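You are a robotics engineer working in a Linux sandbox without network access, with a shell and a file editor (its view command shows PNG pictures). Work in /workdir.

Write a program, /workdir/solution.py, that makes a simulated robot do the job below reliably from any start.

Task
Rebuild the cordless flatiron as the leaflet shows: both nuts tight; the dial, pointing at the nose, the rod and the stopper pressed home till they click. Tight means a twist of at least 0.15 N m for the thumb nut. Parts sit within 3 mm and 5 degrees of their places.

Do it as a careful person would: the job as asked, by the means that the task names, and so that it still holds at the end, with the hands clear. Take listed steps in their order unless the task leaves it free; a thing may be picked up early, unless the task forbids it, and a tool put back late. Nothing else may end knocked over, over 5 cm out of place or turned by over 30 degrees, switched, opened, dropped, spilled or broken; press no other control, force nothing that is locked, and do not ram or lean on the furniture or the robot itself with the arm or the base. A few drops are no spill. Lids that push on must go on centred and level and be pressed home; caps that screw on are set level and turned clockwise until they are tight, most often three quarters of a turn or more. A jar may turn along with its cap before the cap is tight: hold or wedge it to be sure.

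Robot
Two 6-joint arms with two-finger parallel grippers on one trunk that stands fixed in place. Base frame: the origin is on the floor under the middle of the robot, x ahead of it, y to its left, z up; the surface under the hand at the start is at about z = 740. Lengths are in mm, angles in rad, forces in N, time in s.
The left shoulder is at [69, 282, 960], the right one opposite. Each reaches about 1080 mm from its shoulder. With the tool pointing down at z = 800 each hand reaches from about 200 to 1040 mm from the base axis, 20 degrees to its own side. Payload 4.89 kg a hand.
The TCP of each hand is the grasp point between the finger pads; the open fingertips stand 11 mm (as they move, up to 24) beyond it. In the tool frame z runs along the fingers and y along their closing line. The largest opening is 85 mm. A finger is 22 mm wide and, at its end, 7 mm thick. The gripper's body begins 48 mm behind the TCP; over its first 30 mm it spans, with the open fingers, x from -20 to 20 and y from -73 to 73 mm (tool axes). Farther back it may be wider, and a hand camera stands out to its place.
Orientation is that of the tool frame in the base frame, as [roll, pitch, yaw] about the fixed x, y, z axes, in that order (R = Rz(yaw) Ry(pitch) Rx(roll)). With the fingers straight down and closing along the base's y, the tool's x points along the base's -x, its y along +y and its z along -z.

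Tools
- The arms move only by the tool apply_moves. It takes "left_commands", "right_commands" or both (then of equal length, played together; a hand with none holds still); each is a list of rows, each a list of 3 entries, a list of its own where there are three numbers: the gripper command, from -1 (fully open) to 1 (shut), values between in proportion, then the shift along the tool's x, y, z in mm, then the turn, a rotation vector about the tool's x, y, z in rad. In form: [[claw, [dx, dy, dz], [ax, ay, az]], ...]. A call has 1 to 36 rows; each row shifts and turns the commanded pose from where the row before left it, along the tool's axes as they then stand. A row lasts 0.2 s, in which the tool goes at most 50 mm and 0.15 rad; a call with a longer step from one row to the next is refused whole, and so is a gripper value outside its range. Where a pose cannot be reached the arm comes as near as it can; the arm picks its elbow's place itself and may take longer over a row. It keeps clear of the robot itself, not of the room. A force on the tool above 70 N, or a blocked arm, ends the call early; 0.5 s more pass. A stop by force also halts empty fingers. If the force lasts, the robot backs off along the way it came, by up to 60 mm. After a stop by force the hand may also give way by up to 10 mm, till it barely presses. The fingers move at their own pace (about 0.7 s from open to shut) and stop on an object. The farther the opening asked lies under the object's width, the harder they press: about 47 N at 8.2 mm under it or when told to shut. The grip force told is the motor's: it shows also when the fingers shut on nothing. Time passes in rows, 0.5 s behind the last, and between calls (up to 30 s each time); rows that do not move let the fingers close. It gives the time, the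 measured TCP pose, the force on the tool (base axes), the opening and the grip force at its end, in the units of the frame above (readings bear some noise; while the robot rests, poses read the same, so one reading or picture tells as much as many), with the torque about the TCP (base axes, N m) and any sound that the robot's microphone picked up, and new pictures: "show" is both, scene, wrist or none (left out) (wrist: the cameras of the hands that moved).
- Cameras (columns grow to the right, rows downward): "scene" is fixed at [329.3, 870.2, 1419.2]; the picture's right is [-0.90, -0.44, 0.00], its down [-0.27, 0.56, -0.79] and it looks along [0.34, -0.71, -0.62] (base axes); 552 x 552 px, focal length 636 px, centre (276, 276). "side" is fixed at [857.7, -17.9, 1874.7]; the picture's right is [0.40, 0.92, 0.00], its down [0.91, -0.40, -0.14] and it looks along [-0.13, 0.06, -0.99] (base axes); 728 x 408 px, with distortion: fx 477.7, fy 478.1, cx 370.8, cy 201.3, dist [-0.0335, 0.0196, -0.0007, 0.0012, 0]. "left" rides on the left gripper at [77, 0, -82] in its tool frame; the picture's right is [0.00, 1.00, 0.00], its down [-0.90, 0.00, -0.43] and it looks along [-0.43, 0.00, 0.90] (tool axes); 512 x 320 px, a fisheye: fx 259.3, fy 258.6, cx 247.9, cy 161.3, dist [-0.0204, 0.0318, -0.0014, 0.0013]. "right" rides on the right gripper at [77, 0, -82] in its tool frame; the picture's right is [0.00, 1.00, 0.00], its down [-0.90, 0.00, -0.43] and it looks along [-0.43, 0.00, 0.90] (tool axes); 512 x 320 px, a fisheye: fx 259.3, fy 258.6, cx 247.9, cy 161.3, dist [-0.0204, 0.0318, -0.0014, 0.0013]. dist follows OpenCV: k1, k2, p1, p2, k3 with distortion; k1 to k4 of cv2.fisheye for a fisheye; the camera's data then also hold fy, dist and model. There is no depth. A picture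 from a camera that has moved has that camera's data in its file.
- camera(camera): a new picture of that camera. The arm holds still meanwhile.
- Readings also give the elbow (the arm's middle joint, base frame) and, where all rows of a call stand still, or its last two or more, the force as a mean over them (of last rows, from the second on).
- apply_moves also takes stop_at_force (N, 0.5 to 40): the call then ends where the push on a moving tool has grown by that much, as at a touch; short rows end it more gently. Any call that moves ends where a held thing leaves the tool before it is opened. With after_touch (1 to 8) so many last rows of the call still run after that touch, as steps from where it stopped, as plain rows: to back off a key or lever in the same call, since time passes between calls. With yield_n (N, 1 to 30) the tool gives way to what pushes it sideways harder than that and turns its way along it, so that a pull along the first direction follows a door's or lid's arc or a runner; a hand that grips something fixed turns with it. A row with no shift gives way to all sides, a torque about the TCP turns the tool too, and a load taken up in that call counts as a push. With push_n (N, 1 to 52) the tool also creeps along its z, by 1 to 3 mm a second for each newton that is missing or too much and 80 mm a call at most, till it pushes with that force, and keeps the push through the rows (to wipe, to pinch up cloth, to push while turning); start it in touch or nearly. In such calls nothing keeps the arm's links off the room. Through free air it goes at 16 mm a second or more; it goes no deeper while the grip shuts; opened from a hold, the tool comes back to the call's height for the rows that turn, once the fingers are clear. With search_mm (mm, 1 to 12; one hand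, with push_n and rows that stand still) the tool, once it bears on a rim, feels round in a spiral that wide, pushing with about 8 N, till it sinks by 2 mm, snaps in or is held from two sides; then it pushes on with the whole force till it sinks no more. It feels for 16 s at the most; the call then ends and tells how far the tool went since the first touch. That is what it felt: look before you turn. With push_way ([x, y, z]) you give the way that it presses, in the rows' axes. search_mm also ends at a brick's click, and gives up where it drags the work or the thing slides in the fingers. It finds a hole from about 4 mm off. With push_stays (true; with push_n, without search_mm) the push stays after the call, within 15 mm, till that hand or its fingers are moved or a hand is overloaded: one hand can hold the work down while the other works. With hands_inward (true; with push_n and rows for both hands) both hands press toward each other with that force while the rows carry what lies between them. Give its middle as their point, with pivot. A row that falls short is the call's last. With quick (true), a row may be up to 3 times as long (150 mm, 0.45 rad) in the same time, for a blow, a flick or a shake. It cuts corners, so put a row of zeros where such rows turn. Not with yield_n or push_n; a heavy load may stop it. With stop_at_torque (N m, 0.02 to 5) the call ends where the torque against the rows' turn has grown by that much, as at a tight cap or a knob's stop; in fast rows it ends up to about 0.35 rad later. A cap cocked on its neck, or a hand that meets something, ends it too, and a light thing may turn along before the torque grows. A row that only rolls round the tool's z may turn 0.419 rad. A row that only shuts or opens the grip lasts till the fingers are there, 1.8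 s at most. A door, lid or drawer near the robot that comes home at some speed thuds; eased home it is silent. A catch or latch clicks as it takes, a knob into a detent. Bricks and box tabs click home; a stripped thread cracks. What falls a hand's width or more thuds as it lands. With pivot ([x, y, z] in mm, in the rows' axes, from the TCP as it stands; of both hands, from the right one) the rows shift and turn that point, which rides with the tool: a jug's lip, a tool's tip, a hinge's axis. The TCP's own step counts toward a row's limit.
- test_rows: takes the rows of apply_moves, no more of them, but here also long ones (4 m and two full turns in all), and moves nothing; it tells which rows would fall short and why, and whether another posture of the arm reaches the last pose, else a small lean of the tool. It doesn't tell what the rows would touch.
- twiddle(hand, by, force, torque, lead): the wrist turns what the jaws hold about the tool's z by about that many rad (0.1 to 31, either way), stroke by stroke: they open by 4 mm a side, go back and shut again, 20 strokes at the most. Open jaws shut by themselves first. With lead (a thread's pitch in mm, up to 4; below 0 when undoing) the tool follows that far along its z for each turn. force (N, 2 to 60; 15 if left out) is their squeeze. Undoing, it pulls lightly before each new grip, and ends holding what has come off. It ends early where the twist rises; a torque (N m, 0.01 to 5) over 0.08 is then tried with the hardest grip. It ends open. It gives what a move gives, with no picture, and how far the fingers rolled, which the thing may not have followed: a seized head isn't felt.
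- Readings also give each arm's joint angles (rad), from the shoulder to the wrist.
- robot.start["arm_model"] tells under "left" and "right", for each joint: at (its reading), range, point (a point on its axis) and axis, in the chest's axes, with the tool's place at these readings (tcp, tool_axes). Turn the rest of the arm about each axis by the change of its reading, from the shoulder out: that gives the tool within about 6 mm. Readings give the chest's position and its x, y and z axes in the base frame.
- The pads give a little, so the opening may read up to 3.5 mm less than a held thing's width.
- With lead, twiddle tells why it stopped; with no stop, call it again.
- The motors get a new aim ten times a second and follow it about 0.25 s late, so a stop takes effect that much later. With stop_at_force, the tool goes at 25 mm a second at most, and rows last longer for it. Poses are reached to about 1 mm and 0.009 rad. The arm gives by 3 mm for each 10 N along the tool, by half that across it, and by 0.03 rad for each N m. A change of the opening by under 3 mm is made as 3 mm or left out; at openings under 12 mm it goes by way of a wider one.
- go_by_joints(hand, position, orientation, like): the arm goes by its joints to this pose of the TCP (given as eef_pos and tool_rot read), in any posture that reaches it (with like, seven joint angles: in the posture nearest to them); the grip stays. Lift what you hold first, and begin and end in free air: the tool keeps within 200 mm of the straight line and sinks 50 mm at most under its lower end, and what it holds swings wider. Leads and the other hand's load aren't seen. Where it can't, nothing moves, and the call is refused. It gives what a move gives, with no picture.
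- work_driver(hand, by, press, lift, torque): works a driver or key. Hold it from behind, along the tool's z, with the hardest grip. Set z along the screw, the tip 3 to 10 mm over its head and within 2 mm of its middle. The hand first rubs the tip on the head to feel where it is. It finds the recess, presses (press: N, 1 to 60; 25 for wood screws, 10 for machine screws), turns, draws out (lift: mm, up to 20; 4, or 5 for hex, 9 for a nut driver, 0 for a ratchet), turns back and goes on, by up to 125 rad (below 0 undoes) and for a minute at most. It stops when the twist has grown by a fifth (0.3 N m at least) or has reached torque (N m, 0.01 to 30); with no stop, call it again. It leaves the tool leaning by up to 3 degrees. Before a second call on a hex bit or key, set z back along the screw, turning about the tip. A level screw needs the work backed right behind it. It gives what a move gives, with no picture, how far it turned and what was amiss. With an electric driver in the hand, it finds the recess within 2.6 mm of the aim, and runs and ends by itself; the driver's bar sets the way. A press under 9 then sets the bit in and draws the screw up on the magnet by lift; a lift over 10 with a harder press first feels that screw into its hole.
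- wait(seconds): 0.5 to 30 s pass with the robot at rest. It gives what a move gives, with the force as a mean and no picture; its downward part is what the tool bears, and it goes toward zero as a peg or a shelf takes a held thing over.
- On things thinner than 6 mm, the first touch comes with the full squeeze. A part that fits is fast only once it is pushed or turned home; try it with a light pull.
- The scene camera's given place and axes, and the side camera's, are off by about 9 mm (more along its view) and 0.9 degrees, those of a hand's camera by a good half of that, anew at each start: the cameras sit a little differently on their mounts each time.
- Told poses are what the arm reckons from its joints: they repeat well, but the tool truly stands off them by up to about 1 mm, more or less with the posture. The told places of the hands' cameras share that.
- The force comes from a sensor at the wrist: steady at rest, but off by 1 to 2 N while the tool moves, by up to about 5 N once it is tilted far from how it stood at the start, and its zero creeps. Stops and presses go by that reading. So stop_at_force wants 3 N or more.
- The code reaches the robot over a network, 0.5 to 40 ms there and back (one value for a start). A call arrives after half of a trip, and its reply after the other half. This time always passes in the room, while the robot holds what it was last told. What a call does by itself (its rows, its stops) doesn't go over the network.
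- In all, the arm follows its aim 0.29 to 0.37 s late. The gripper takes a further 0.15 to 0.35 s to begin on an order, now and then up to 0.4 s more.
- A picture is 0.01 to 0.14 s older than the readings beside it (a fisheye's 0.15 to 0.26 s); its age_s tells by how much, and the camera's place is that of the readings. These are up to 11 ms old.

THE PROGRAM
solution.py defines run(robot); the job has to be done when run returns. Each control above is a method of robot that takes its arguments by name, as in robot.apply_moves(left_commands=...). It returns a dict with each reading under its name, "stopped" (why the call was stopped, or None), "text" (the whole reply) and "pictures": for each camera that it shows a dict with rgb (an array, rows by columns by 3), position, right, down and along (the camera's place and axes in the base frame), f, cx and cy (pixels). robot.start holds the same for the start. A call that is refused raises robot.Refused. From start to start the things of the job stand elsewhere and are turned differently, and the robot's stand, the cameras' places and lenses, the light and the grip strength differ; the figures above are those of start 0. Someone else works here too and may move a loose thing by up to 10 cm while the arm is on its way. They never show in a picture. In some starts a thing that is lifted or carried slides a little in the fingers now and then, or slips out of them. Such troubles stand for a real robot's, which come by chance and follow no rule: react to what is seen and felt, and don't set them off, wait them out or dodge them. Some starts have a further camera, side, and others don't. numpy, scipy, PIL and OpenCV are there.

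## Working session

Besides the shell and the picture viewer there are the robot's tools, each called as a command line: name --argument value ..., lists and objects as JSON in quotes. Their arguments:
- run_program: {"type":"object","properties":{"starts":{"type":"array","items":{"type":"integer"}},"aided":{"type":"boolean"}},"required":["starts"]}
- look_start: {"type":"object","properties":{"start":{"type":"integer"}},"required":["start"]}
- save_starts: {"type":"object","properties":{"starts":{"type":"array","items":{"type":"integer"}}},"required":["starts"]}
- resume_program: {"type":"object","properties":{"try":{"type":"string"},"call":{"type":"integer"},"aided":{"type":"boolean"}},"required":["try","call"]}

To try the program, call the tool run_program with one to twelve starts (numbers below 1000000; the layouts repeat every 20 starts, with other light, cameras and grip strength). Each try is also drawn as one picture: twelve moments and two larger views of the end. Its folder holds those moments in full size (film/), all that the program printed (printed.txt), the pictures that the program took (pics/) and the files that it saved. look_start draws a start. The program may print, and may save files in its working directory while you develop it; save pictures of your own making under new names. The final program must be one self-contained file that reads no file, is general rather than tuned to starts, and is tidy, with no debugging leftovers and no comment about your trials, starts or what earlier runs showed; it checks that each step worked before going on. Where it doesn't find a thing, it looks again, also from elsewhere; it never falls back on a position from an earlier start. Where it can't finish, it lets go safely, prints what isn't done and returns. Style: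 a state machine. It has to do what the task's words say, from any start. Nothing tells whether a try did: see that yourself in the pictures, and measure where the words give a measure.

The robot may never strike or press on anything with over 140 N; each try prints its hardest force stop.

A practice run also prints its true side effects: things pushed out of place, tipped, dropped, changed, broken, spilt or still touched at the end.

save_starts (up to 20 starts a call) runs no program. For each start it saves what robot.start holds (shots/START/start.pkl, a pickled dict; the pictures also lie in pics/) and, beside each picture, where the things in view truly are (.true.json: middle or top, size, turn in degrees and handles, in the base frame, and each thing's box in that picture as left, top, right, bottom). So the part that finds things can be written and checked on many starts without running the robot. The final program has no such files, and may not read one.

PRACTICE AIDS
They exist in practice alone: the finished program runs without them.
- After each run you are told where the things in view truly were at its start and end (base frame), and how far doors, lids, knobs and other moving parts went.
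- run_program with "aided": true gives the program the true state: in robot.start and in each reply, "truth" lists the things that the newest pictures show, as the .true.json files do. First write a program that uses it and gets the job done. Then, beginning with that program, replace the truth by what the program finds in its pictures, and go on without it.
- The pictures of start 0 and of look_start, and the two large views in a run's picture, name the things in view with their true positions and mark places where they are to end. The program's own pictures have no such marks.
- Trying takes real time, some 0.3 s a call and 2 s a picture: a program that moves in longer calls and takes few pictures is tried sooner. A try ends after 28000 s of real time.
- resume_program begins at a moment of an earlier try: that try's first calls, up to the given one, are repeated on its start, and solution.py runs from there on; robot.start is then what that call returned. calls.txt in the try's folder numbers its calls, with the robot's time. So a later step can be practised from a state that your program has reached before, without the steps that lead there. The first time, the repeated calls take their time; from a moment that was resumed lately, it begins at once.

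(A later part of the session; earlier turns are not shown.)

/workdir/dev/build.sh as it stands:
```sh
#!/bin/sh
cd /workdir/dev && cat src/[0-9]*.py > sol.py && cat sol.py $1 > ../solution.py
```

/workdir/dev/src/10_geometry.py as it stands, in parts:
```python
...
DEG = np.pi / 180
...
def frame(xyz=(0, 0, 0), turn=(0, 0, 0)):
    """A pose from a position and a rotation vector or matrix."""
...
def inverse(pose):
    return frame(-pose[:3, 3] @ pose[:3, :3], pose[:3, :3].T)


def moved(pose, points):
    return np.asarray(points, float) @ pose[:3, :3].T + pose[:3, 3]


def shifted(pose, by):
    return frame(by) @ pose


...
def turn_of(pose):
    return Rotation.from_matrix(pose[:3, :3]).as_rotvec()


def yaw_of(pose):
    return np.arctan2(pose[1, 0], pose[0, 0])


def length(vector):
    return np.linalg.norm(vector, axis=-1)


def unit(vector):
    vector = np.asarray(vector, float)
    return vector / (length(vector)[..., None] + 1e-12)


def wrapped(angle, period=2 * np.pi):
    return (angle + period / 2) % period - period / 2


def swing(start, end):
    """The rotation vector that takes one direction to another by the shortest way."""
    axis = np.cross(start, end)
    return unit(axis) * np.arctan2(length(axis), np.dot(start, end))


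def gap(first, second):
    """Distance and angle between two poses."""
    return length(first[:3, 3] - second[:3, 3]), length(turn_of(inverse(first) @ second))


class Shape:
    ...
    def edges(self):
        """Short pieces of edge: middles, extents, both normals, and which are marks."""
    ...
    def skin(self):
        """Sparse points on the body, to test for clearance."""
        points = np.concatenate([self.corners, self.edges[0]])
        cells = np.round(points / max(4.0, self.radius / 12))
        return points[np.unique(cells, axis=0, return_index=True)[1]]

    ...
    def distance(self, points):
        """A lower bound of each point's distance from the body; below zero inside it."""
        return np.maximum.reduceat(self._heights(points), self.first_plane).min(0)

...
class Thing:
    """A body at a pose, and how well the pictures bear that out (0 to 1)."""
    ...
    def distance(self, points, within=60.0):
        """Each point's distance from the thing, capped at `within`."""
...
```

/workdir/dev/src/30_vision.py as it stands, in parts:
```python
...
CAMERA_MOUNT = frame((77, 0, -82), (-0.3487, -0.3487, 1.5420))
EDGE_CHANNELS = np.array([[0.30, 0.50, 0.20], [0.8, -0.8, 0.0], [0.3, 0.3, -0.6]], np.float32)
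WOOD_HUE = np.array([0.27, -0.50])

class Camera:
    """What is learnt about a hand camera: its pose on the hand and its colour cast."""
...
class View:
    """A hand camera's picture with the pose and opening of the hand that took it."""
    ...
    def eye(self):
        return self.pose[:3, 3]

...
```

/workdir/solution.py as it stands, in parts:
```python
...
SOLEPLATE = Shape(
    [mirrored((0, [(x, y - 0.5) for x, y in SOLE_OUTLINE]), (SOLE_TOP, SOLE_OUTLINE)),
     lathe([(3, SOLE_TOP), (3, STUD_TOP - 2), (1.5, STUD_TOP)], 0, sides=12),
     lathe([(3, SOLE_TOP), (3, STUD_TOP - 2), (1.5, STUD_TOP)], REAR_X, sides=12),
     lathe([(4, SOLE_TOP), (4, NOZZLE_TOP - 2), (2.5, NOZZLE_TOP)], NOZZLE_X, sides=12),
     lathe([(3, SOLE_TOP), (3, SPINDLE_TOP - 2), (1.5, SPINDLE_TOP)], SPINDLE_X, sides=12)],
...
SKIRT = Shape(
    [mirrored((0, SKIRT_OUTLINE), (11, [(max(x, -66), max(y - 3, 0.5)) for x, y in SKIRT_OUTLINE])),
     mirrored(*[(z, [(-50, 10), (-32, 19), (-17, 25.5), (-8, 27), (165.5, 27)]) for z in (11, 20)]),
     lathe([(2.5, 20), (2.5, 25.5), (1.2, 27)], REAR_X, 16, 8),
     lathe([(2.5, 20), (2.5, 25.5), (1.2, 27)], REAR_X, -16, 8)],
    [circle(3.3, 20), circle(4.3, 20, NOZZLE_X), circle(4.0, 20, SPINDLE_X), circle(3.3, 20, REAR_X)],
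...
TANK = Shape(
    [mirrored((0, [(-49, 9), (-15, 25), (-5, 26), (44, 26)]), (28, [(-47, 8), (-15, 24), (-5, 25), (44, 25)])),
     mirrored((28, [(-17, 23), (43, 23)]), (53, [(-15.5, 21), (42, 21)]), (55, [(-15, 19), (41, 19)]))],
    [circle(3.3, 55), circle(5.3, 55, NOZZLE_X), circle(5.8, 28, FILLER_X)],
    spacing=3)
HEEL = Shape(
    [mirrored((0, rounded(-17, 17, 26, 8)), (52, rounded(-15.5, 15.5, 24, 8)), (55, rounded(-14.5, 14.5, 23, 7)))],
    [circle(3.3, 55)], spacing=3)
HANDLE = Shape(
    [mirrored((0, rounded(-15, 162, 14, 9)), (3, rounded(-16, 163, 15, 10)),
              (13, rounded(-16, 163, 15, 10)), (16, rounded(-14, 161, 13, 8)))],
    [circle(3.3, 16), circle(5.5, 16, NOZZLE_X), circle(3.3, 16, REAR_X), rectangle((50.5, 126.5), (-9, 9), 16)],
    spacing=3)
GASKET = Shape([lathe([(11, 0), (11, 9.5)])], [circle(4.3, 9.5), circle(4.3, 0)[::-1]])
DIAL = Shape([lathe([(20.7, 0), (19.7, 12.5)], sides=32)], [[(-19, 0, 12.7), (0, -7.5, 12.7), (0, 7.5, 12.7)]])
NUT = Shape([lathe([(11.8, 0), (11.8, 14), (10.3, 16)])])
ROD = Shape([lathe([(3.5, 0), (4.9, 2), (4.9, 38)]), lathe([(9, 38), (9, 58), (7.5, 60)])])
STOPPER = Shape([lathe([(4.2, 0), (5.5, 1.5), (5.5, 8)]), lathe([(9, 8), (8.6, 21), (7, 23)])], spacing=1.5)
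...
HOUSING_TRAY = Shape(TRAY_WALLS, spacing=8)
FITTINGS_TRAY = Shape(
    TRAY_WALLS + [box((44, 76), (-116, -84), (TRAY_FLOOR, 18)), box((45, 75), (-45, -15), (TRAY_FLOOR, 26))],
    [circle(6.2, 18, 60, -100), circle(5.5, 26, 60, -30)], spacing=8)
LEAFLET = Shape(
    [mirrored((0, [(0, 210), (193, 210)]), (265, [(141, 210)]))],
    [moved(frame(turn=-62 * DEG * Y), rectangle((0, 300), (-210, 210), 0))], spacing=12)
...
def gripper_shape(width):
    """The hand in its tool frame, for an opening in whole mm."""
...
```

View /workdir/m.png

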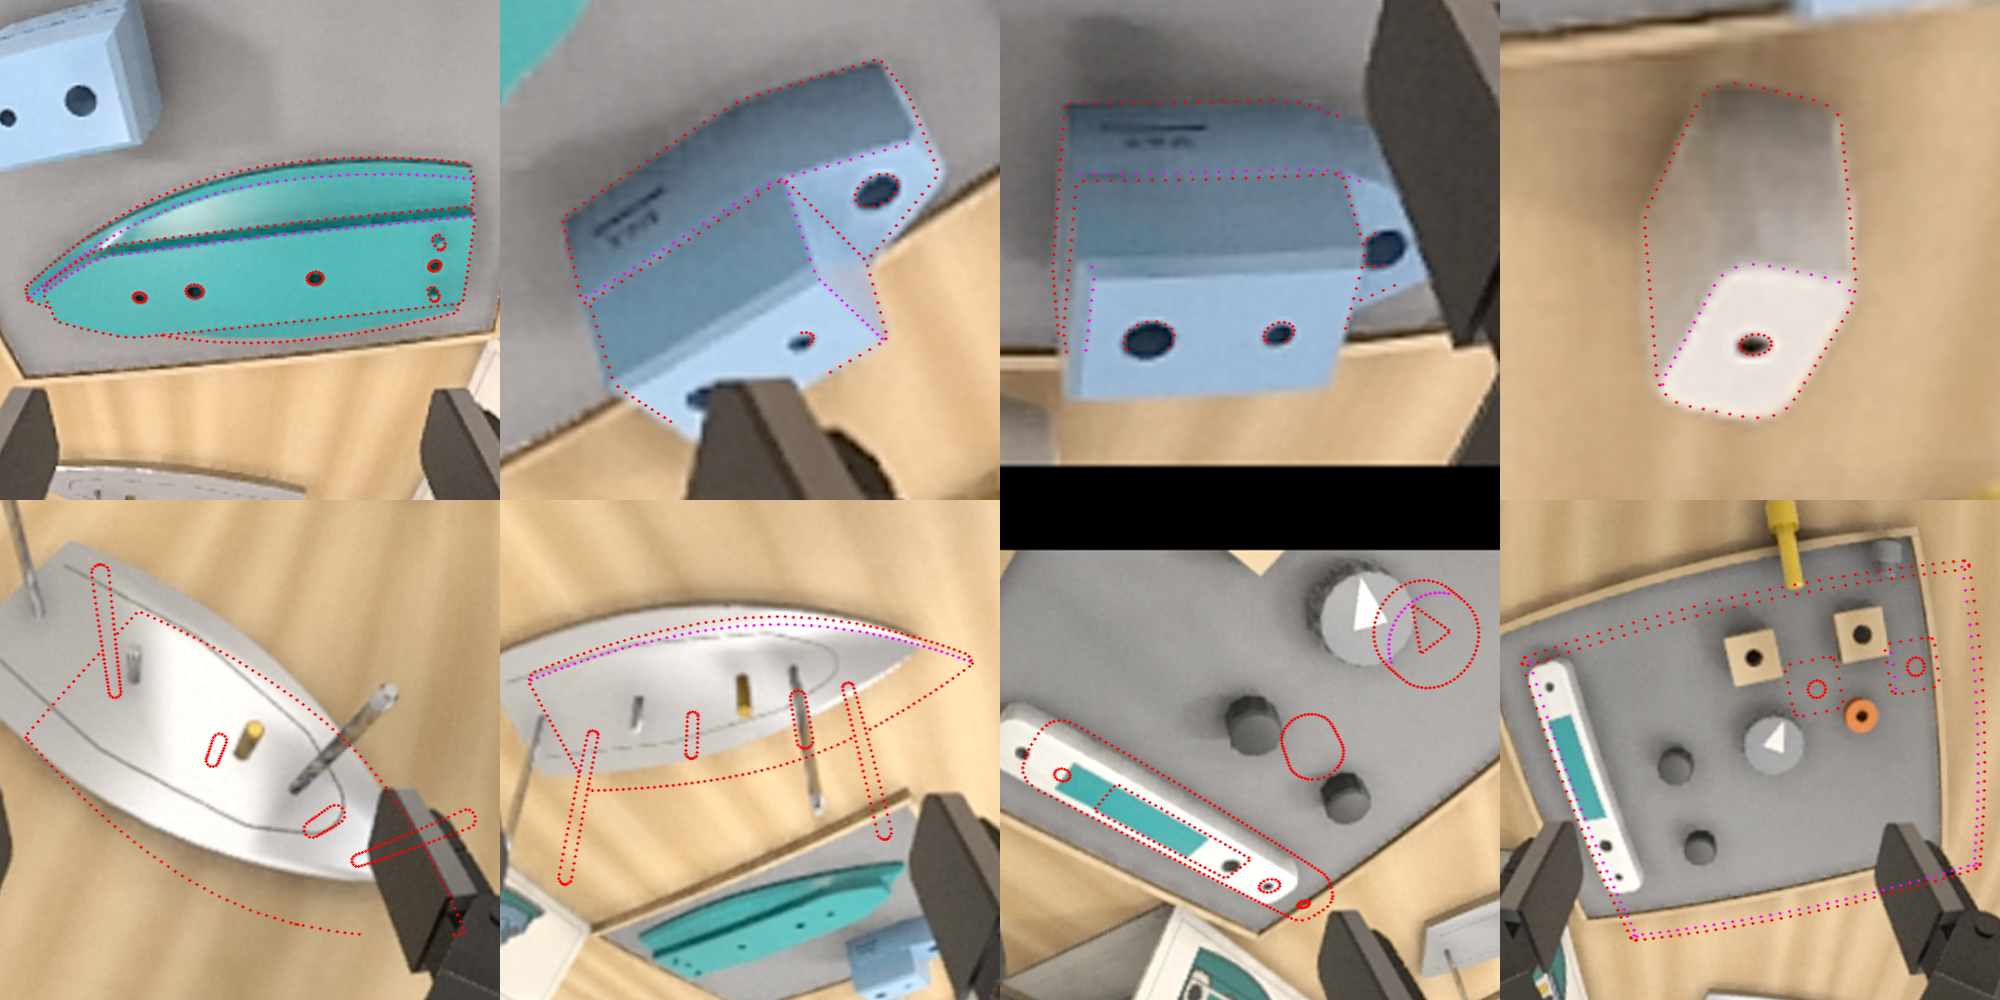

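```bash
cd /workdir/dev/src && cat > 40_arm.py <<'E'
# --------------------------------------------------------------------------
# The arms
# --------------------------------------------------------------------------

FINGERS_DOWN = np.diag([-1.0, 1.0, -1.0])
ROWS_PER_CALL = 36
ROW_TIME = 0.2
FULL_OPENING = 85.0


class Setback(Exception):
    """A step did not work out; the state machine recovers and tries again."""


def tool_pose(xyz, yaw=0.0, lean=(0, 0, 0)):
    """Fingers down, turned by yaw (at 0 the camera is on the robot's side), then leant."""
    return frame(xyz, lean) @ frame(turn=yaw * Z) @ frame(turn=FINGERS_DOWN)


def attitude(tool):
    """The yaw and the lean that `tool_pose` takes."""
    lean = swing(-Z, tool[:3, 2])
    return yaw_of(frame(turn=-lean) @ tool @ frame(turn=FINGERS_DOWN)), lean


class Arm:
    """One arm with its hand and camera: its kinematics, and the calls that move it."""

    def __init__(self, robot, side):
        self.robot, self.side = robot, side
        self.outward = 1 if side == "left" else -1
        self.camera = Camera()
        self.reading = robot.start
        self.aim = self.tool
        self.opening = FULL_OPENING
        self.load = None
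        self.rest = tool_pose((400, self.outward * 430, 1040))

        model = robot.start["arm_model"][side]
        points, across = np.array(model["point"]), np.array(model["axis"][1])
        self.base = points[0] + robot.start["chest position"]
        self.upper = length(np.cross(points[3] - points[1], across))
        self.fore = length(np.cross(points[4] - points[3], across))
        self.sideways = (points[5] - points[0]) @ across
        self.wrist = length(points[6] - points[5])
        self.hand = length(model["tcp"] - points[6])
        self.ranges = np.array(model["range"])[[1, 3, 4, 6]]

    def _read(self, name):
        return np.array(self.reading[f"{self.side}_{name}"], float)

    @property
    def tool(self):
        return frame(self._read("eef_pos"), Rotation.from_euler("xyz", self._read("tool_rot")).as_matrix())

    @property
    def width(self):
        return float(self._read("width"))

    @property
    def squeeze(self):
        return float(self._read("finger_force"))

    @property
    def force(self):
        return self._read("force")

    @property
    def torque(self):
        return self._read("wrist_torque")

    def heard(self, sound):
        return sound in self.reading["text"].lower()

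    def heading(self, tool):
        offset = (tool[:3, 3] - self.hand * tool[:3, 2] - self.base)[:2]
        return np.arctan2(offset[1], offset[0]) - np.arcsin(np.clip(self.sideways / length(offset), -1, 1))

    def links(self, tool, spare=0.0):
        """Points along the wrist and forearm at this pose, or None if it is out of reach."""
        heading = self.heading(tool)
        ahead, left = frame(turn=heading * Z)[:3, :2].T
        along = tool[:3, 2]
        wrist_axis = unit(np.cross(along, left))
        third = tool[:3, 3] - self.hand * along
        second = third - self.wrist * wrist_axis
        first = second - self.sideways * left
        out, up = (first - self.base) @ ahead, first[2] - self.base[2]
        span = np.hypot(out, up)
        if not 220 < span < self.upper + self.fore - 8 - 10 * spare or abs(along @ left) > 0.8 - 0.1 * spare:
            return None
        elbow = np.arccos((span ** 2 - self.upper ** 2 - self.fore ** 2) / (2 * self.upper * self.fore))
        shoulder = np.arctan2(out, up) - np.arctan2(self.fore * np.sin(elbow), self.upper + self.fore * np.cos(elbow))
        pitch = shoulder + elbow + np.arctan2(wrist_axis[2], wrist_axis @ ahead)
        roll = np.arctan2(tool[:3, 1] @ wrist_axis, -tool[:3, 0] @ wrist_axis)
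        joints, margin = np.array([shoulder, elbow, pitch, roll]), 0.02 + 0.08 * spare
        if (joints < self.ranges[:, 0] + margin).any() or (joints > self.ranges[:, 1] - margin).any():
            return None
        bend = self.base + self.upper * (np.sin(shoulder) * ahead + np.cos(shoulder) * Z)
        return np.array([third + 40 * along, third - 20 * along, (third + second) / 2, second - 20 * wrist_axis,
                         (first + second) / 2, first + 20 * self.outward * left, *np.linspace(first, bend, 6)])

    def line(self, start, end, speed=235.0, turn_rate=0.7):
        """Poses a row apart from start to end, turning the way that the last joint allows."""
        ends = []
        for pose in (start, end):
            (yaw, lean), heading = attitude(pose), self.heading(pose)
            ends.append(np.r_[pose[:3, 3], heading + wrapped(yaw - heading), lean])
        change = ends[1] - ends[0]
        count = int(max(length(change[:3]) / speed, length(change[3:]) / turn_rate) / ROW_TIME) + 1
        while True:
            poses = [tool_pose(s[:3], s[3], s[4:]) for s in np.linspace(*ends, count + 1)]
            if max(gap(*pair)[1] for pair in itertools.pairwise(poses)) < 0.149:
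                return poses[1:]
            count += 1 + count // 10

    def _send(self, steps, **options):
        claw = float(np.clip(1 - 2 * self.opening / FULL_OPENING, -1, 1))
        rows = [[claw, step[:3, 3].tolist(), turn_of(step).tolist()] for step in steps]
        self.reading = self.robot.apply_moves(**{f"{self.side}_commands": rows}, **options)
        return self.reading["stopped"]

    def follow(self, poses, settle=0, **options):
        """Moves through the poses; returns why it stopped short, or None."""
        poses = list(poses) + [poses[-1]] * settle
        for first in range(0, len(poses), ROWS_PER_CALL):
            chunk = [self.aim] + poses[first:first + ROWS_PER_CALL]
            stopped = self._send([inverse(a) @ b for a, b in itertools.pairwise(chunk)], **options)
            if stopped:
                self.aim = self._nearest_on(chunk) if "row's line" in stopped else self.tool
                return stopped
            self.aim = chunk[-1]
        return None

    def _nearest_on(self, poses):
        """The place on a path where the tool has got to."""
        here, options = self.tool[:3, 3], []
        for start, end in itertools.pairwise(poses):
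            step = end[:3, 3] - start[:3, 3]
            options.append(shifted(start, step * np.clip((here - start[:3, 3]) @ step / (step @ step + 1e-9), 0, 1)))
        return min(options, key=lambda pose: length(pose[:3, 3] - here))

    def slide(self, goal, speed=235.0, **options):
        return self.follow(self.line(self.aim, goal, speed), **options)

    def stay(self, rows=1, **options):
        return self._send([np.eye(4)] * rows, **options)

    def trim(self):
        """In free air the reading strays little from the aim: the rest is an error in `aim`."""
        error = inverse(self.aim) @ self.tool
        shift, turn = error[:3, 3], turn_of(error)
        self.aim = self.aim @ frame(shift - 0.8 * np.clip(shift, -1, 1), turn - 0.8 * np.clip(turn, -0.008, 0.008))

    def set_opening(self, opening):
        self.opening = float(np.clip(opening, 0, FULL_OPENING))
        return self.stay()

    def picture(self):
        shot = self.robot.camera(camera=self.side)["pictures"][self.side]
        return View(shot, self.camera, self.tool, self.width)


E
cat > 50_room.py <<'E'
# --------------------------------------------------------------------------
# The room as far as it is known, and ways through it
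# --------------------------------------------------------------------------

LINK_RADIUS = 52.0


class Room:
    """The table and the things on it."""

    def __init__(self):
        self.table = 740.0
        self.things = {}
        self.right_wall, self.back_wall = -np.inf, np.inf

    def others(self, *names):
        return [thing for name, thing in self.things.items() if name not in names]

    def room_for(self, body, ignore=(), within=30.0):
        """How far a body stays from the things on the table."""
        skin, least = moved(body.pose, body.shape.skin), within
        for thing in self.others(*ignore):
            if length(thing.centre - body.centre) < thing.shape.radius + body.shape.radius + least:
                near = thing.distance(skin, least + 25).min()
                if near < least + 25:
                    least = min(least, near, body.distance(moved(thing.pose, thing.shape.skin), within).min())
        return least

    def clearance(self, arm, tool, width, load=None, ignore=(), spare=0.0):
        """How far arm, hand and load stay from everything; -inf if the pose is out of reach."""
        links = arm.links(tool, spare)
        if links is None:
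            return -np.inf
        hand = Thing(gripper_shape(round(width)), tool)
        gaps = [self._within_walls(links) - LINK_RADIUS, self._within_walls(hand.corners), self.room_for(hand, ignore)]
        gaps += [thing.distance(links, 90).min() - LINK_RADIUS for thing in self.others(*ignore)]
        if load is not None:
            carried = Thing(load.shape, tool @ load.pose)
            gaps += [self._within_walls(carried.corners), self.room_for(carried, ignore)]
        return min(gaps)

    def _within_walls(self, points):
        return min(points[:, 2].min() - self.table, points[:, 1].min() - self.right_wall,
                   self.back_wall - points[:, 0].max())

    def route(self, arm, goal, **pace):
        """The lowest way to the goal that keeps clear of everything: up, across and down."""
        start, width = arm.aim, max(arm.width, arm.opening)

        def free(pose):
            return self.clearance(arm, pose, width, arm.load)

        def raised(pose, height):
            """As near to that height as the arm gets; if need be, nearer to the shoulder."""
            rise = max(0.0, height - pose[2, 3])
            inward = unit((arm.base - pose[:3, 3]) * (1, 1, 0))
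            options = [shifted(pose, rise * (Z + slant * inward)) for slant in (0, 0.3, 0.6)]
            return next((option for option in options if arm.links(option) is not None), options[0])

        wanted = min(18.0, 3 + 0.2 * gap(start, goal)[0] + 20 * gap(start, goal)[1])
        at_start, at_goal = min(free(start) - 1.5, 2.0), min(free(goal) - 1.5, 2.0)
        for height in min(start[2, 3], goal[2, 3]) + np.arange(0, 330, 25):
            top_start, top_goal = raised(start, height), raised(goal, height)
            legs = [(top_start, top_goal, wanted), (start, top_start, at_start), (top_goal, goal, at_goal)]
            if all(free(pose) >= need for a, b, need in legs for pose in arm.line(a, b, 90, 0.6)):
                corners = [start, top_start, top_goal, goal]
                legs = [arm.line(a, b, **pace) for a, b in itertools.pairwise(corners) if not np.allclose(a, b)]
                return [pose for leg in legs for pose in leg] or [goal]
        raise Setback(f"no clear way for the {arm.side} arm")


def view_pose(target, distance, yaw=0.0, back=0.0, off_axis=0.0):
    """The tool pose whose camera has the target in view; `back` leans the camera toward looking straight down."""
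    tool = tool_pose((0, 0, 0), yaw) @ frame(turn=back * Y)
    ahead = distance * np.array([0, np.sin(off_axis), np.cos(off_axis)])
    return shifted(tool, target - moved(tool @ CAMERA_MOUNT, ahead))


E
cd .. && python3 - <<'E'
s=open('src/10_geometry.py').read()
s=s.replace("""        points = np.concatenate([self.corners, self.edges[0]])
        cells = np.round(points / max(4.0, self.radius / 12))
""","""        points = np.concatenate([self.corners, self.edges[0]])
        cells = np.round(points / max(3.0, self.spacing))
""")
open('src/10_geometry.py','w').write(s)
s=open('src/30_vision.py').read()
s=s.replace("WOOD_HUE = np.array([0.27, -0.50])","WOOD_HUE = np.array([0.19, -0.36])")
open('src/30_vision.py','w').write(s)
E
cat > g1.py <<'E'
import pickle
SH={'soleplate':SOLEPLATE,'steam gasket':GASKET,'iron skirt':SKIRT,'water tank':TANK,'heel block':HEEL,'iron handle':HANDLE,'thermostat dial':DIAL,'thumb nut':NUT,'anti-scale rod':ROD,'filler stopper':STOPPER,'housing tray':HOUSING_TRAY,'fittings tray':FITTINGS_TRAY,'leaflet':LEAFLET}
def true_thing(t):
    sh=SH[t['name']]; yaw=t['yaw']*DEG+(np.pi/2 if t['name']=='leaflet' else 0)
    T=frame(t['centre'],yaw*Z)@frame(-sh.centre)
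    if t['tilt']==0: T[2,3]=t['foot_top_z'][0]
    return Thing(sh,T)
def run(robot):
    room=Room(); arms={s:Arm(robot,s) for s in ('left','right')}; P=[]
    def shot(arm,tag):
        r=robot.camera(camera=arm.side); p=r['pictures'][arm.side]; p.update(tag=tag,cam=arm.side,tool=arm.tool,truth=r['truth'],width=arm.width); P.append(p)
        nuts=[t for t in r['truth'] if t['name']=='thumb nut']
        for t in r['truth']:
            if t['name'] in SH and t['name']!='thumb nut': room.things[t['name']]=true_thing(t)
        if len(nuts)==2:
            for i,t in enumerate(nuts): room.things[f'nut{i}']=true_thing(t)
    def go(arm,pose,settle=2):
        s=arm.follow(room.route(arm,pose),settle); arm.trim()
        g=gap(arm.tool,pose)
        if s or g[0]>2: print('GO',s,g)
    for a in arms.values(): go(a,a.rest); shot(a,'survey')
    for a in arms.values():
        for x,y in ((560,330),(750,330),(750,110),(560,110)):
            go(a,tool_pose((x,a.outward*y,1060))); shot(a,'survey')
        if 'leaflet' not in room.things:
            go(a,tool_pose((620,0,1060),0,-0.5*Y)); shot(a,'x')
        names=['iron skirt','water tank','heel block','soleplate'] if a.side=='left' else ['iron handle','thermostat dial','steam gasket','nut0','nut1','anti-scale rod','filler stopper']
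        names=[n for n in names if n in room.things]
        c=np.mean([room.things[n].centre for n in names[:3]],0)
        for yaw,back,d in ((0,-15,260),(80,-10,250),(80,25,220),(0,25,200),(-80,25,220),(-80,-10,250)):
            for dx in range(0,300,30):
                p=view_pose(c-dx*X,d,yaw*DEG,back*DEG)
                if room.clearance(a,p,85,spare=1)>20: break
            go(a,p); shot(a,'calib')
        for n in names:
            for k in range(2):
                t=room.things[n]; c=t.centre; top=t.corners[:,2].max()
                if 'rod' in n: top=770
                if k==0: p=view_pose(np.r_[c[:2],top],170,0,0,-12*DEG)
                else: p=tool_pose(np.r_[c[:2],top+40],np.random.uniform(-1,1))
                for dx in range(0,300,10):
                    if room.clearance(a,shifted(p,-dx*X),85,spare=1)>15: break
                try: go(a,shifted(p,-dx*X)); shot(a,f'close{k} {n}')
                except Setback as e: print(n,e)
        go(a,a.rest,0)
    pickle.dump(P,open('views.pkl','wb'))
E
./build.sh g1.py; cat > fake.py <<'E'
import pickle,sys,json,glob,time
sys.path.insert(0,'/workdir')
from solution import *
class R:
    class Refused(Exception): pass
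    def __init__(s,n):
        s.start=pickle.load(open(f'/workdir/shots/{n}/start.pkl','rb')); s.r=dict(s.start); s.rows=0
        th={}
        for f in glob.glob(f'/workdir/shots/{n}/pics/*.true.json'):
            for t in json.load(open(f))['things']: th[t['name'],tuple(t['centre'])]=t
        s.tr=list(th.values())
    def camera(s,camera): return dict(pictures={camera:dict(s.start['pictures'][camera])},truth=s.tr)
    def apply_moves(s,**k):
        for h in('left','right'):
            if h+'_commands' in k:
                T=frame(s.r[h+'_eef_pos'],Rotation.from_euler('xyz',s.r[h+'_tool_rot']).as_matrix())
                for c,d,a in k[h+'_commands']:
                    assert length(d)<=50 and length(a)<=.15; T=T@frame(d,a); s.rows+=1
                s.r=dict(s.r); s.r[h+'_eef_pos']=T[:3,3]; s.r[h+'_tool_rot']=Rotation.from_matrix(T[:3,:3]).as_euler('xyz')
        return s.r
r=R(7); t=time.time(); run(r); print(r.rows,time.time()-t)
E
python3 fake.py
```

```text
356 0.8029115200042725
```

run_program --starts '[0,1,2,3,4,5,8,9,10,14,16,18]' --aided true

```text
start 0: the program ran to its end; ended at 110 s after 90 calls; force stops 0; side effects: none; picture: runs/005_start0/film.png
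truly, at the start (base frame, mm): soleplate middle [755.0, 92.0, 795.0], turned -172.0 degrees; steam gasket middle [698.0, -230.0, 751.0], turned 9.0 degrees; iron skirt middle [782.0, 363.0, 759.0], turned 16.0 degrees; water tank middle [687.0, 455.0, 773.0], turned 16.0 degrees; heel block middle [660.0, 545.0, 767.0], turned -43.0 degrees; iron handle middle [891.0, -202.0, 754.0], turned -78.0 degrees; thermostat dial middle [750.0, -166.0, 752.0], turned -78.0 degrees; thumb nut middle [665.0, -84.0, 748.0], turned 87.0 degrees; thumb nut middle [828.0, -216.0, 754.0], turned -78.0 degrees; anti-scale rod middle [739.0, -276.0, 754.0], turned 40.0 degrees; filler stopper middle [681.0, -274.0, 757.0], turned 168.0 degrees; housing tray middle [768.0, 411.0, 745.0], turned -74.0 degrees; fittings tray middle [793.0, -223.0, 753.0], turned -78.0 degrees
truly, at the end (base frame, mm): soleplate middle [755.0, 92.0, 795.0], turned -172.0 degrees; steam gasket middle [698.0, -230.0, 751.0], turned 9.0 degrees; iron skirt middle [782.0, 363.0, 759.0], turned 16.0 degrees; water tank middle [687.0, 455.0, 773.0], turned 16.0 degrees; heel block middle [660.0, 545.0, 767.0], turned -43.0 degrees; iron handle middle [891.0, -202.0, 754.0], turned -78.0 degrees; thermostat dial middle [750.0, -166.0, 752.0], turned -78.0 degrees; thumb nut middle [665.0, -84.0, 748.0], turned 87.0 degrees; thumb nut middle [828.0, -216.0, 754.0], turned -78.0 degrees; anti-scale rod middle [739.0, -276.0, 754.0], turned 40.0 degrees; filler stopper middle [681.0, -274.0, 757.0], turned 168.0 degrees

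start 1: the program ran to its end; ended at 109 s after 90 calls; force stops 0; side effects: none; picture: runs/005_start1/film.png
truly, at the start (base frame, mm): soleplate middle [727.0, 29.0, 795.0], turned 12.0 degrees; steam gasket middle [560.0, -293.0, 750.0], turned 134.0 degrees; iron skirt middle [725.0, 261.0, 759.0], turned 22.0 degrees; water tank middle [621.0, 343.0, 773.0], turned 22.0 degrees; heel block middle [732.0, 482.0, 767.0], turned -1.0 degrees; iron handle middle [835.0, -313.0, 754.0], turned -78.0 degrees; thermostat dial middle [679.0, -273.0, 752.0], turned 159.0 degrees; thumb nut middle [771.0, -410.0, 754.0], turned -167.0 degrees; thumb nut middle [679.0, -380.0, 754.0], turned -62.0 degrees; anti-scale rod middle [750.0, -376.0, 754.0], turned -51.0 degrees; filler stopper middle [621.0, -422.0, 755.0], turned -79.0 degrees; fittings tray middle [737.0, -332.0, 753.0], turned -78.0 degrees; housing tray middle [706.0, 307.0, 745.0], turned -68.0 degrees
truly, at the end (base frame, mm): soleplate middle [727.0, 29.0, 795.0], turned 12.0 degrees; steam gasket middle [560.0, -293.0, 750.0], turned 134.0 degrees; iron skirt middle [725.0, 261.0, 759.0], turned 22.0 degrees; water tank middle [621.0, 343.0, 773.0], turned 22.0 degrees; heel block middle [732.0, 482.0, 767.0], turned -1.0 degrees; iron handle middle [835.0, -313.0, 754.0], turned -78.0 degrees; thermostat dial middle [679.0, -273.0, 752.0], turned 159.0 degrees; thumb nut middle [771.0, -410.0, 754.0], turned -167.0 degrees; thumb nut middle [679.0, -380.0, 754.0], turned -62.0 degrees; anti-scale rod middle [750.0, -376.0, 754.0], turned -51.0 degrees; filler stopper middle [621.0, -422.0, 755.0], turned -79.0 degrees; housing tray middle [706.0, 307.0, 745.0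], turned -68.0 degrees

start 2: the program ran to its end; ended at 111 s after 90 calls; force stops 0; side effects: none; picture: runs/005_start2/film.png
truly, at the start (base frame, mm): soleplate middle [589.0, -43.0, 795.0], turned -173.0 degrees; steam gasket middle [529.0, -492.0, 751.0], turned 54.0 degrees; iron skirt middle [639.0, 218.0, 759.0], turned 13.0 degrees; water tank middle [548.0, 315.0, 773.0], turned 13.0 degrees; heel block middle [575.0, 446.0, 767.0], turned 76.0 degrees; iron handle middle [730.0, -339.0, 754.0], turned -78.0 degrees; thermostat dial middle [566.0, -284.0, 752.0], turned -165.0 degrees; thumb nut middle [579.0, -329.0, 754.0], turned 15.0 degrees; thumb nut middle [671.0, -429.0, 754.0], turned -72.0 degrees; anti-scale rod middle [556.0, -487.0, 756.0], turned 70.0 degrees; filler stopper middle [503.0, -408.0, 755.0], turned -77.0 degrees; housing tray middle [626.0, 267.0, 745.0], turned -77.0 degrees; fittings tray middle [632.0, -360.0, 753.0], turned -78.0 degrees
truly, at the end (base frame, mm): soleplate middle [589.0, -43.0, 795.0], turned -173.0 degrees; steam gasket middle [529.0, -492.0, 751.0], turned 54.0 degrees; iron skirt middle [639.0, 218.0, 759.0], turned 13.0 degrees; water tank middle [548.0, 315.0, 773.0], turned 13.0 degrees; heel block middle [575.0, 446.0, 767.0], turned 76.0 degrees; iron handle middle [730.0, -339.0, 754.0], turned -78.0 degrees; thermostat dial middle [566.0, -284.0, 752.0], turned -165.0 degrees; thumb nut middle [579.0, -329.0, 754.0], turned 15.0 degrees; thumb nut middle [671.0, -429.0, 754.0], turned -72.0 degrees; anti-scale rod middle [556.0, -487.0, 756.0], turned 70.0 degrees; filler stopper middle [503.0, -408.0, 755.0], turned -77.0 degrees; fittings tray middle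 [632.0, -360.0, 753.0], turned -78.0 degrees; yellow napkin middle [544.0, 638.0, 754.0], its own corners [[605.0, 729.0, 752.0], [556.0, 674.0, 741.0], [474.0, 529.0, 742.0], [518.0, 703.0, 741.0]], 29% lying open; housing tray middle [626.0, 267.0, 745.0], turned -77.0 degrees

start 3: the program ran to its end; ended at 111 s after 90 calls; force stops 0; side effects: none; picture: runs/005_start3/film.png
truly, at the start (base frame, mm): soleplate middle [786.0, -41.0, 795.0], turned -12.0 degrees; steam gasket middle [720.0, -266.0, 751.0], turned -74.0 degrees; iron skirt middle [844.0, 261.0, 759.0], turned 12.0 degrees; water tank middle [755.0, 360.0, 773.0], turned 12.0 degrees; heel block middle [740.0, 475.0, 767.0], turned 39.0 degrees; iron handle middle [932.0, -278.0, 754.0], turned -74.0 degrees; thermostat dial middle [803.0, -320.0, 752.0], turned -53.0 degrees; thumb nut middle [698.0, -183.0, 748.0], turned 84.0 degrees; thumb nut middle [996.0, -239.0, 748.0], turned 10.0 degrees; anti-scale rod middle [786.0, -439.0, 756.0], turned 58.0 degrees; filler stopper middle [731.0, -405.0, 757.0], turned 118.0 degrees; fittings tray middle [835.0, -305.0, 753.0], turned -74.0 degrees
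truly, at the end (base frame, mm): soleplate middle [786.0, -41.0, 795.0], turned -12.0 degrees; steam gasket middle [720.0, -266.0, 751.0], turned -74.0 degrees; iron skirt middle [844.0, 261.0, 759.0], turned 12.0 degrees; water tank middle [755.0, 360.0, 773.0], turned 12.0 degrees; heel block middle [740.0, 475.0, 767.0], turned 39.0 degrees; iron handle middle [932.0, -278.0, 754.0], turned -74.0 degrees; thermostat dial middle [803.0, -320.0, 752.0], turned -53.0 degrees; thumb nut middle [698.0, -183.0, 748.0], turned 84.0 degrees; thumb nut middle [996.0, -239.0, 748.0], turned 10.0 degrees; anti-scale rod middle [786.0, -439.0, 756.0], turned 58.0 degrees; filler stopper middle [731.0, -405.0, 757.0], turned 118.0 degrees; pink napkin middle [555.0, 731.0, 760.0], its own corners [[552.0, 719.0, 740.0], [541.0, 677.0, 741.0], [615.0, 674.0, 741.0], [578.0, 806.0, 741.0]], 20% lying open
GO None (np.float64(23.12953480976886), np.float64(0.04916287356075355))
GO None (np.float64(36.73690242794018), np.float64(0.19703269170919072))
GO None (np.float64(4.105258374730174), np.float64(0.008980650529279596))
GO None (np.float64(3.009983388658434), np.float64(0.009893704561810181))

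start 4: the program ran to its end; ended at 113 s after 90 calls; force stops 0; side effects: none; picture: runs/005_start4/film.png
truly, at the start (base frame, mm): soleplate middle [713.0, 103.0, 795.0], turned 12.0 degrees; steam gasket middle [635.0, -391.0, 745.0], turned 92.0 degrees; iron skirt middle [732.0, 311.0, 759.0], turned 7.0 degrees; water tank middle [652.0, 418.0, 773.0], turned 7.0 degrees; heel block middle [729.0, 451.0, 773.0], turned -28.0 degrees; iron handle middle [884.0, -237.0, 754.0], turned -78.0 degrees; thermostat dial middle [764.0, -254.0, 752.0], turned -92.0 degrees; thumb nut middle [728.0, -127.0, 748.0], turned -150.0 degrees; thumb nut middle [796.0, -158.0, 754.0], turned 164.0 degrees; anti-scale rod middle [828.0, -285.0, 754.0], turned -121.0 degrees; filler stopper middle [664.0, -337.0, 757.0], turned -119.0 degrees; housing tray middle [725.0, 361.0, 745.0], turned -83.0 degrees; fittings tray middle [786.0, -257.0, 753.0], turned -78.0 degrees
truly, at the end (base frame, mm): soleplate middle [713.0, 103.0, 795.0], turned 12.0 degrees; steam gasket middle [635.0, -391.0, 745.0], turned 92.0 degrees; iron skirt middle [732.0, 311.0, 759.0], turned 7.0 degrees; water tank middle [652.0, 418.0, 773.0], turned 7.0 degrees; heel block middle [729.0, 451.0, 773.0], turned -28.0 degrees; iron handle middle [884.0, -237.0, 754.0], turned -78.0 degrees; thermostat dial middle [764.0, -254.0, 752.0], turned -92.0 degrees; thumb nut middle [728.0, -127.0, 748.0], turned -150.0 degrees; thumb nut middle [796.0, -158.0, 754.0], turned 164.0 degrees; anti-scale rod middle [828.0, -285.0, 754.0], turned -121.0 degrees; filler stopper middle [664.0, -337.0, 757.0], turned -119.0 degrees; housing tray middle [725.0, 361.0, 745.0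], turned -83.0 degrees

start 5: the program ran to its end; ended at 109 s after 90 calls; force stops 0; side effects: none; picture: runs/005_start5/film.png
truly, at the start (base frame, mm): soleplate middle [727.0, -50.0, 795.0], turned 113.0 degrees; steam gasket middle [646.0, -369.0, 751.0], turned -3.0 degrees; iron skirt middle [765.0, 220.0, 759.0], turned -179.0 degrees; water tank middle [672.0, 432.0, 767.0], turned -15.0 degrees; heel block middle [790.0, 326.0, 773.0], turned 50.0 degrees; iron handle middle [874.0, -351.0, 754.0], turned -82.0 degrees; thermostat dial middle [724.0, -388.0, 752.0], turned 20.0 degrees; thumb nut middle [714.0, -274.0, 754.0], turned 37.0 degrees; thumb nut middle [802.0, -394.0, 754.0], turned 71.0 degrees; anti-scale rod middle [808.0, -469.0, 754.0], turned 143.0 degrees; filler stopper middle [665.0, -417.0, 755.0], turned 84.0 degrees; fittings tray middle [775.0, -365.0, 753.0], turned -82.0 degrees; housing tray middle [769.0, 246.0, 745.0], turned -90.0 degrees
truly, at the end (base frame, mm): soleplate middle [727.0, -50.0, 795.0], turned 113.0 degrees; steam gasket middle [646.0, -369.0, 751.0], turned -3.0 degrees; iron skirt middle [765.0, 220.0, 759.0], turned -179.0 degrees; water tank middle [672.0, 432.0, 767.0], turned -15.0 degrees; heel block middle [790.0, 326.0, 773.0], turned 50.0 degrees; iron handle middle [874.0, -351.0, 754.0], turned -82.0 degrees; thermostat dial middle [724.0, -388.0, 752.0], turned 20.0 degrees; thumb nut middle [714.0, -274.0, 754.0], turned 37.0 degrees; thumb nut middle [802.0, -394.0, 754.0], turned 71.0 degrees; anti-scale rod middle [808.0, -469.0, 754.0], turned 143.0 degrees; filler stopper middle [665.0, -417.0, 755.0], turned 84.0 degrees; pink napkin middle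 [505.0, 681.0, 760.0], its own corners [[502.0, 669.0, 740.0], [491.0, 627.0, 741.0], [565.0, 624.0, 741.0], [528.0, 756.0, 741.0]], 20% lying open

start 8: the program ran to its end; ended at 113 s after 90 calls; force stops 0; side effects: none; picture: runs/005_start8/film.png
truly, at the start (base frame, mm): soleplate middle [824.0, -28.0, 795.0], turned 13.0 degrees; steam gasket middle [736.0, -354.0, 751.0], turned -4.0 degrees; iron skirt middle [844.0, 261.0, 759.0], turned 12.0 degrees; water tank middle [755.0, 360.0, 773.0], turned 12.0 degrees; heel block middle [740.0, 515.0, 767.0], turned -169.0 degrees; iron handle middle [930.0, -276.0, 754.0], turned -73.0 degrees; thermostat dial middle [755.0, -174.0, 746.0], turned 8.0 degrees; thumb nut middle [802.0, -326.0, 754.0], turned 120.0 degrees; thumb nut middle [792.0, -379.0, 754.0], turned -57.0 degrees; anti-scale rod middle [866.0, -318.0, 754.0], turned -154.0 degrees; filler stopper middle [753.0, -304.0, 755.0], turned -2.0 degrees; housing tray middle [833.0, 310.0, 745.0], turned -78.0 degrees
truly, at the end (base frame, mm): soleplate middle [824.0, -28.0, 795.0], turned 13.0 degrees; steam gasket middle [736.0, -354.0, 751.0], turned -4.0 degrees; iron skirt middle [844.0, 261.0, 759.0], turned 12.0 degrees; water tank middle [755.0, 360.0, 773.0], turned 12.0 degrees; heel block middle [740.0, 515.0, 767.0], turned -169.0 degrees; iron handle middle [930.0, -276.0, 754.0], turned -73.0 degrees; thermostat dial middle [755.0, -174.0, 746.0], turned 8.0 degrees; thumb nut middle [802.0, -326.0, 754.0], turned 120.0 degrees; thumb nut middle [792.0, -379.0, 754.0], turned -57.0 degrees; anti-scale rod middle [866.0, -318.0, 754.0], turned -154.0 degrees; filler stopper middle [753.0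, -304.0, 755.0], turned -2.0 degrees; pink napkin middle [555.0, 731.0, 760.0], its own corners [[552.0, 719.0, 740.0], [541.0, 678.0, 741.0], [615.0, 674.0, 741.0], [578.0, 806.0, 741.0]], 20% lying open
GO None (np.float64(27.207212060927745), np.float64(0.007069554629882658))
GO None (np.float64(4.032369030731157), np.float64(0.007772872433895785))

start 9: the program ran to its end; ended at 106 s after 90 calls; force stops 0; side effects: none; picture: runs/005_start9/film.png
truly, at the start (base frame, mm): soleplate middle [653.0, 18.0, 795.0], turned 145.0 degrees; steam gasket middle [561.0, -358.0, 751.0], turned 170.0 degrees; iron skirt middle [694.0, 261.0, 759.0], turned 12.0 degrees; water tank middle [729.0, 406.0, 773.0], turned -168.0 degrees; heel block middle [567.0, 455.0, 767.0], turned 12.0 degrees; iron handle middle [776.0, -311.0, 754.0], turned -78.0 degrees; thermostat dial middle [623.0, -267.0, 752.0], turned 5.0 degrees; thumb nut middle [678.0, -316.0, 754.0], turned -109.0 degrees; thumb nut middle [631.0, -338.0, 754.0], turned -174.0 degrees; anti-scale rod middle [710.0, -435.0, 756.0], turned 94.0 degrees; filler stopper middle [580.0, -387.0, 755.0], turned -156.0 degrees; fittings tray middle [678.0, -332.0, 753.0], turned -78.0 degrees; housing tray middle [683.0, 310.0, 745.0], turned -78.0 degrees
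truly, at the end (base frame, mm): soleplate middle [653.0, 18.0, 795.0], turned 145.0 degrees; steam gasket middle [561.0, -358.0, 751.0], turned 170.0 degrees; iron skirt middle [694.0, 261.0, 759.0], turned 12.0 degrees; water tank middle [729.0, 406.0, 773.0], turned -168.0 degrees; heel block middle [567.0, 455.0, 767.0], turned 12.0 degrees; iron handle middle [776.0, -311.0, 754.0], turned -78.0 degrees; thermostat dial middle [623.0, -267.0, 752.0], turned 5.0 degrees; thumb nut middle [678.0, -316.0, 754.0], turned -109.0 degrees; thumb nut middle [585.0, -316.0, 754.0], turned -171.0 degrees; anti-scale rod middle [710.0, -435.0, 756.0], turned 94.0 degrees; filler stopper middle [579.0, -384.0, 755.0], turned 123.0 degrees; pink napkin middle [405.0, 731.0, 760.0], its own corners [[402.0, 719.0, 740.0], [391.0, 677.0, 741.0], [465.0, 674.0, 741.0], [428.0, 806.0, 741.0]], 20% lying open; fittings tray middle [678.0, -332.0, 753.0], turned -78.0 degrees; housing tray middle [683.0, 310.0, 745.0], turned -78.0 degrees; yellow napkin middle [595.0, 688.0, 754.0], its own corners [[655.0, 779.0, 752.0], [606.0, 724.0, 741.0], [524.0, 578.0, 742.0], [568.0, 753.0, 741.0]], 29% lying open

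start 10: the program ran to its end; ended at 103 s after 90 calls; force stops 0; side effects: none; picture: runs/005_start10/film.png
truly, at the start (base frame, mm): soleplate middle [625.0, -21.0, 795.0], turned -4.0 degrees; steam gasket middle [581.0, -357.0, 751.0], turned -70.0 degrees; iron skirt middle [683.0, 260.0, 759.0], turned -15.0 degrees; water tank middle [728.0, 533.0, 767.0], turned -132.0 degrees; heel block middle [753.0, 366.0, 773.0], turned -65.0 degrees; iron handle middle [764.0, -313.0, 754.0], turned -84.0 degrees; thermostat dial middle [593.0, -290.0, 752.0], turned 68.0 degrees; thumb nut middle [535.0, -236.0, 754.0], turned 10.0 degrees; thumb nut middle [686.0, -266.0, 754.0], turned -168.0 degrees; anti-scale rod middle [643.0, -434.0, 754.0], turned 134.0 degrees; filler stopper middle [544.0, -433.0, 755.0], turned -61.0 degrees; housing tray middle [694.0, 309.0, 745.0], turned -105.0 degrees; fittings tray middle [665.0, -322.0, 753.0], turned -84.0 degrees; leaflet middle [926.0, 0.0, 873.0], turned -90.0 degrees
truly, at the end (base frame, mm): soleplate middle [625.0, -21.0, 795.0], turned -4.0 degrees; steam gasket middle [581.0, -357.0, 751.0], turned -70.0 degrees; iron skirt middle [683.0, 260.0, 759.0], turned -15.0 degrees; water tank middle [728.0, 533.0, 767.0], turned -132.0 degrees; heel block middle [753.0, 366.0, 773.0], turned -65.0 degrees; iron handle middle [764.0, -313.0, 754.0], turned -84.0 degrees; thermostat dial middle [593.0, -290.0, 752.0], turned 68.0 degrees; thumb nut middle [535.0, -236.0, 754.0], turned 10.0 degrees; thumb nut middle [686.0, -266.0, 754.0], turned -168.0 degrees; anti-scale rod middle [643.0, -434.0, 754.0], turned 134.0 degrees; filler stopper middle [544.0, -433.0, 755.0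], turned -61.0 degrees; fittings tray middle [665.0, -322.0, 753.0], turned -84.0 degrees; yellow napkin middle [594.0, 688.0, 754.0], its own corners [[655.0, 779.0, 752.0], [606.0, 724.0, 741.0], [524.0, 579.0, 742.0], [568.0, 753.0, 741.0]], 29% lying open; housing tray middle [694.0, 309.0, 745.0], turned -105.0 degrees

start 14: the program ran to its end; ended at 113 s after 90 calls; force stops 0; side effects: none; picture: runs/005_start14/film.png
truly, at the start (base frame, mm): soleplate middle [739.0, -56.0, 795.0], turned -24.0 degrees; steam gasket middle [666.0, -399.0, 751.0], turned 80.0 degrees; iron skirt middle [750.0, 207.0, 759.0], turned 10.0 degrees; water tank middle [746.0, 347.0, 773.0], turned 5.0 degrees; heel block middle [810.0, 474.0, 767.0], turned 128.0 degrees; iron handle middle [885.0, -327.0, 754.0], turned -75.0 degrees; thermostat dial middle [742.0, -297.0, 752.0], turned -75.0 degrees; thumb nut middle [737.0, -385.0, 754.0], turned 14.0 degrees; thumb nut middle [824.0, -363.0, 754.0], turned -103.0 degrees; anti-scale rod middle [800.0, -462.0, 756.0], turned 146.0 degrees; filler stopper middle [690.0, -463.0, 755.0], turned 20.0 degrees; housing tray middle [741.0, 256.0, 745.0], turned -80.0 degrees; fittings tray middle [788.0, -352.0, 753.0], turned -75.0 degrees
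truly, at the end (base frame, mm): soleplate middle [739.0, -56.0, 795.0], turned -24.0 degrees; steam gasket middle [666.0, -399.0, 751.0], turned 80.0 degrees; iron skirt middle [750.0, 207.0, 759.0], turned 10.0 degrees; water tank middle [746.0, 347.0, 773.0], turned 5.0 degrees; heel block middle [810.0, 474.0, 767.0], turned 128.0 degrees; iron handle middle [885.0, -327.0, 754.0], turned -75.0 degrees; thermostat dial middle [742.0, -297.0, 752.0], turned -75.0 degrees; thumb nut middle [737.0, -385.0, 754.0], turned 14.0 degrees; thumb nut middle [824.0, -363.0, 754.0], turned -103.0 degrees; anti-scale rod middle [800.0, -462.0, 756.0], turned 146.0 degrees; filler stopper middle [690.0, -463.0, 755.0], turned 20.0 degrees; pink napkin middle [505.0, 681.0, 760.0], its own corners [[502.0, 669.0, 740.0], [491.0, 627.0, 741.0], [565.0, 624.0, 741.0], [528.0, 756.0, 741.0]], 20% lying open

start 16: the program ran to its end; ended at 105 s after 90 calls; force stops 0; side effects: none; picture: runs/005_start16/film.png
truly, at the start (base frame, mm): soleplate middle [756.0, 101.0, 795.0], turned -2.0 degrees; steam gasket middle [710.0, -286.0, 751.0], turned -58.0 degrees; iron skirt middle [839.0, 319.0, 759.0], turned 13.0 degrees; water tank middle [748.0, 416.0, 773.0], turned 13.0 degrees; heel block middle [846.0, 441.0, 773.0], turned 77.0 degrees; iron handle middle [931.0, -229.0, 754.0], turned -81.0 degrees; thermostat dial middle [792.0, -185.0, 752.0], turned -81.0 degrees; thumb nut middle [828.0, -265.0, 754.0], turned -70.0 degrees; thumb nut middle [830.0, -146.0, 754.0], turned -120.0 degrees; anti-scale rod middle [773.0, -256.0, 754.0], turned -46.0 degrees; filler stopper middle [761.0, -291.0, 755.0], turned 36.0 degrees; fittings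 tray middle [832.0, -245.0, 753.0], turned -81.0 degrees; housing tray middle [827.0, 367.0, 745.0], turned -77.0 degrees
truly, at the end (base frame, mm): soleplate middle [756.0, 101.0, 795.0], turned -2.0 degrees; steam gasket middle [710.0, -286.0, 751.0], turned -58.0 degrees; iron skirt middle [839.0, 319.0, 759.0], turned 13.0 degrees; water tank middle [748.0, 416.0, 773.0], turned 13.0 degrees; heel block middle [846.0, 441.0, 773.0], turned 77.0 degrees; iron handle middle [931.0, -229.0, 754.0], turned -81.0 degrees; thermostat dial middle [792.0, -185.0, 752.0], turned -81.0 degrees; thumb nut middle [828.0, -265.0, 754.0], turned -70.0 degrees; thumb nut middle [830.0, -146.0, 754.0], turned -120.0 degrees; anti-scale rod middle [773.0, -256.0, 754.0], turned -46.0 degrees; filler stopper middle [761.0, -291.0, 755.0], turned 36.0 degrees
GO None (np.float64(2.1748563170931603), np.float64(0.00751365623846852))
GO None (np.float64(13.039196601411557), np.float64(0.09374959927595888))

start 18: the program ran to its end; ended at 107 s after 90 calls; force stops 0; side effects: none; picture: runs/005_start18/film.png
truly, at the start (base frame, mm): soleplate middle [599.0, -39.0, 795.0], turned 70.0 degrees; steam gasket middle [497.0, -382.0, 751.0], turned -57.0 degrees; iron skirt middle [644.0, 211.0, 759.0], turned 12.0 degrees; water tank middle [555.0, 310.0, 773.0], turned 12.0 degrees; heel block middle [554.0, 395.0, 767.0], turned -69.0 degrees; iron handle middle [730.0, -339.0, 754.0], turned -78.0 degrees; thermostat dial middle [582.0, -352.0, 752.0], turned -3.0 degrees; thumb nut middle [587.0, -268.0, 754.0], turned -97.0 degrees; thumb nut middle [637.0, -463.0, 754.0], turned -180.0 degrees; anti-scale rod middle [676.0, -390.0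, 754.0], turned 67.0 degrees; filler stopper middle [516.0, -469.0, 755.0], turned -62.0 degrees; housing tray middle [633.0, 260.0, 745.0], turned -78.0 degrees; fittings tray middle [632.0, -360.0, 753.0], turned -78.0 degrees; leaflet middle [876.0, -50.0, 873.0], turned -90.0 degrees
truly, at the end (base frame, mm): soleplate middle [599.0, -39.0, 795.0], turned 70.0 degrees; steam gasket middle [497.0, -382.0, 751.0], turned -57.0 degrees; iron skirt middle [644.0, 211.0, 759.0], turned 12.0 degrees; water tank middle [555.0, 310.0, 773.0], turned 12.0 degrees; heel block middle [554.0, 395.0, 767.0], turned -69.0 degrees; iron handle middle [730.0, -339.0, 754.0], turned -78.0 degrees; thermostat dial middle [582.0, -352.0, 752.0], turned -3.0 degrees; thumb nut middle [587.0, -268.0, 754.0], turned -97.0 degrees; thumb nut middle [637.0, -463.0, 754.0], turned -180.0 degrees; anti-scale rod middle [676.0, -390.0, 754.0], turned 67.0 degrees; filler stopper middle [516.0, -469.0, 755.0], turned -62.0 degrees; pink napkin middle [355.0, 681.0, 760.0], its own corners [[352.0, 669.0, 740.0], [341.0, 628.0, 741.0], [415.0, 624.0, 741.0], [378.0, 756.0, 741.0]], 20% lying open; fittings tray middle [632.0, -360.0, 753.0], turned -78.0 degrees; yellow napkin middle [545.0, 638.0, 754.0], its own corners [[605.0, 729.0, 752.0], [556.0, 674.0, 741.0], [474.0, 528.0, 742.0], [518.0, 703.0, 741.0]], 29% lying open; housing tray middle [633.0, 260.0, 745.0], turned -78.0 degrees
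```

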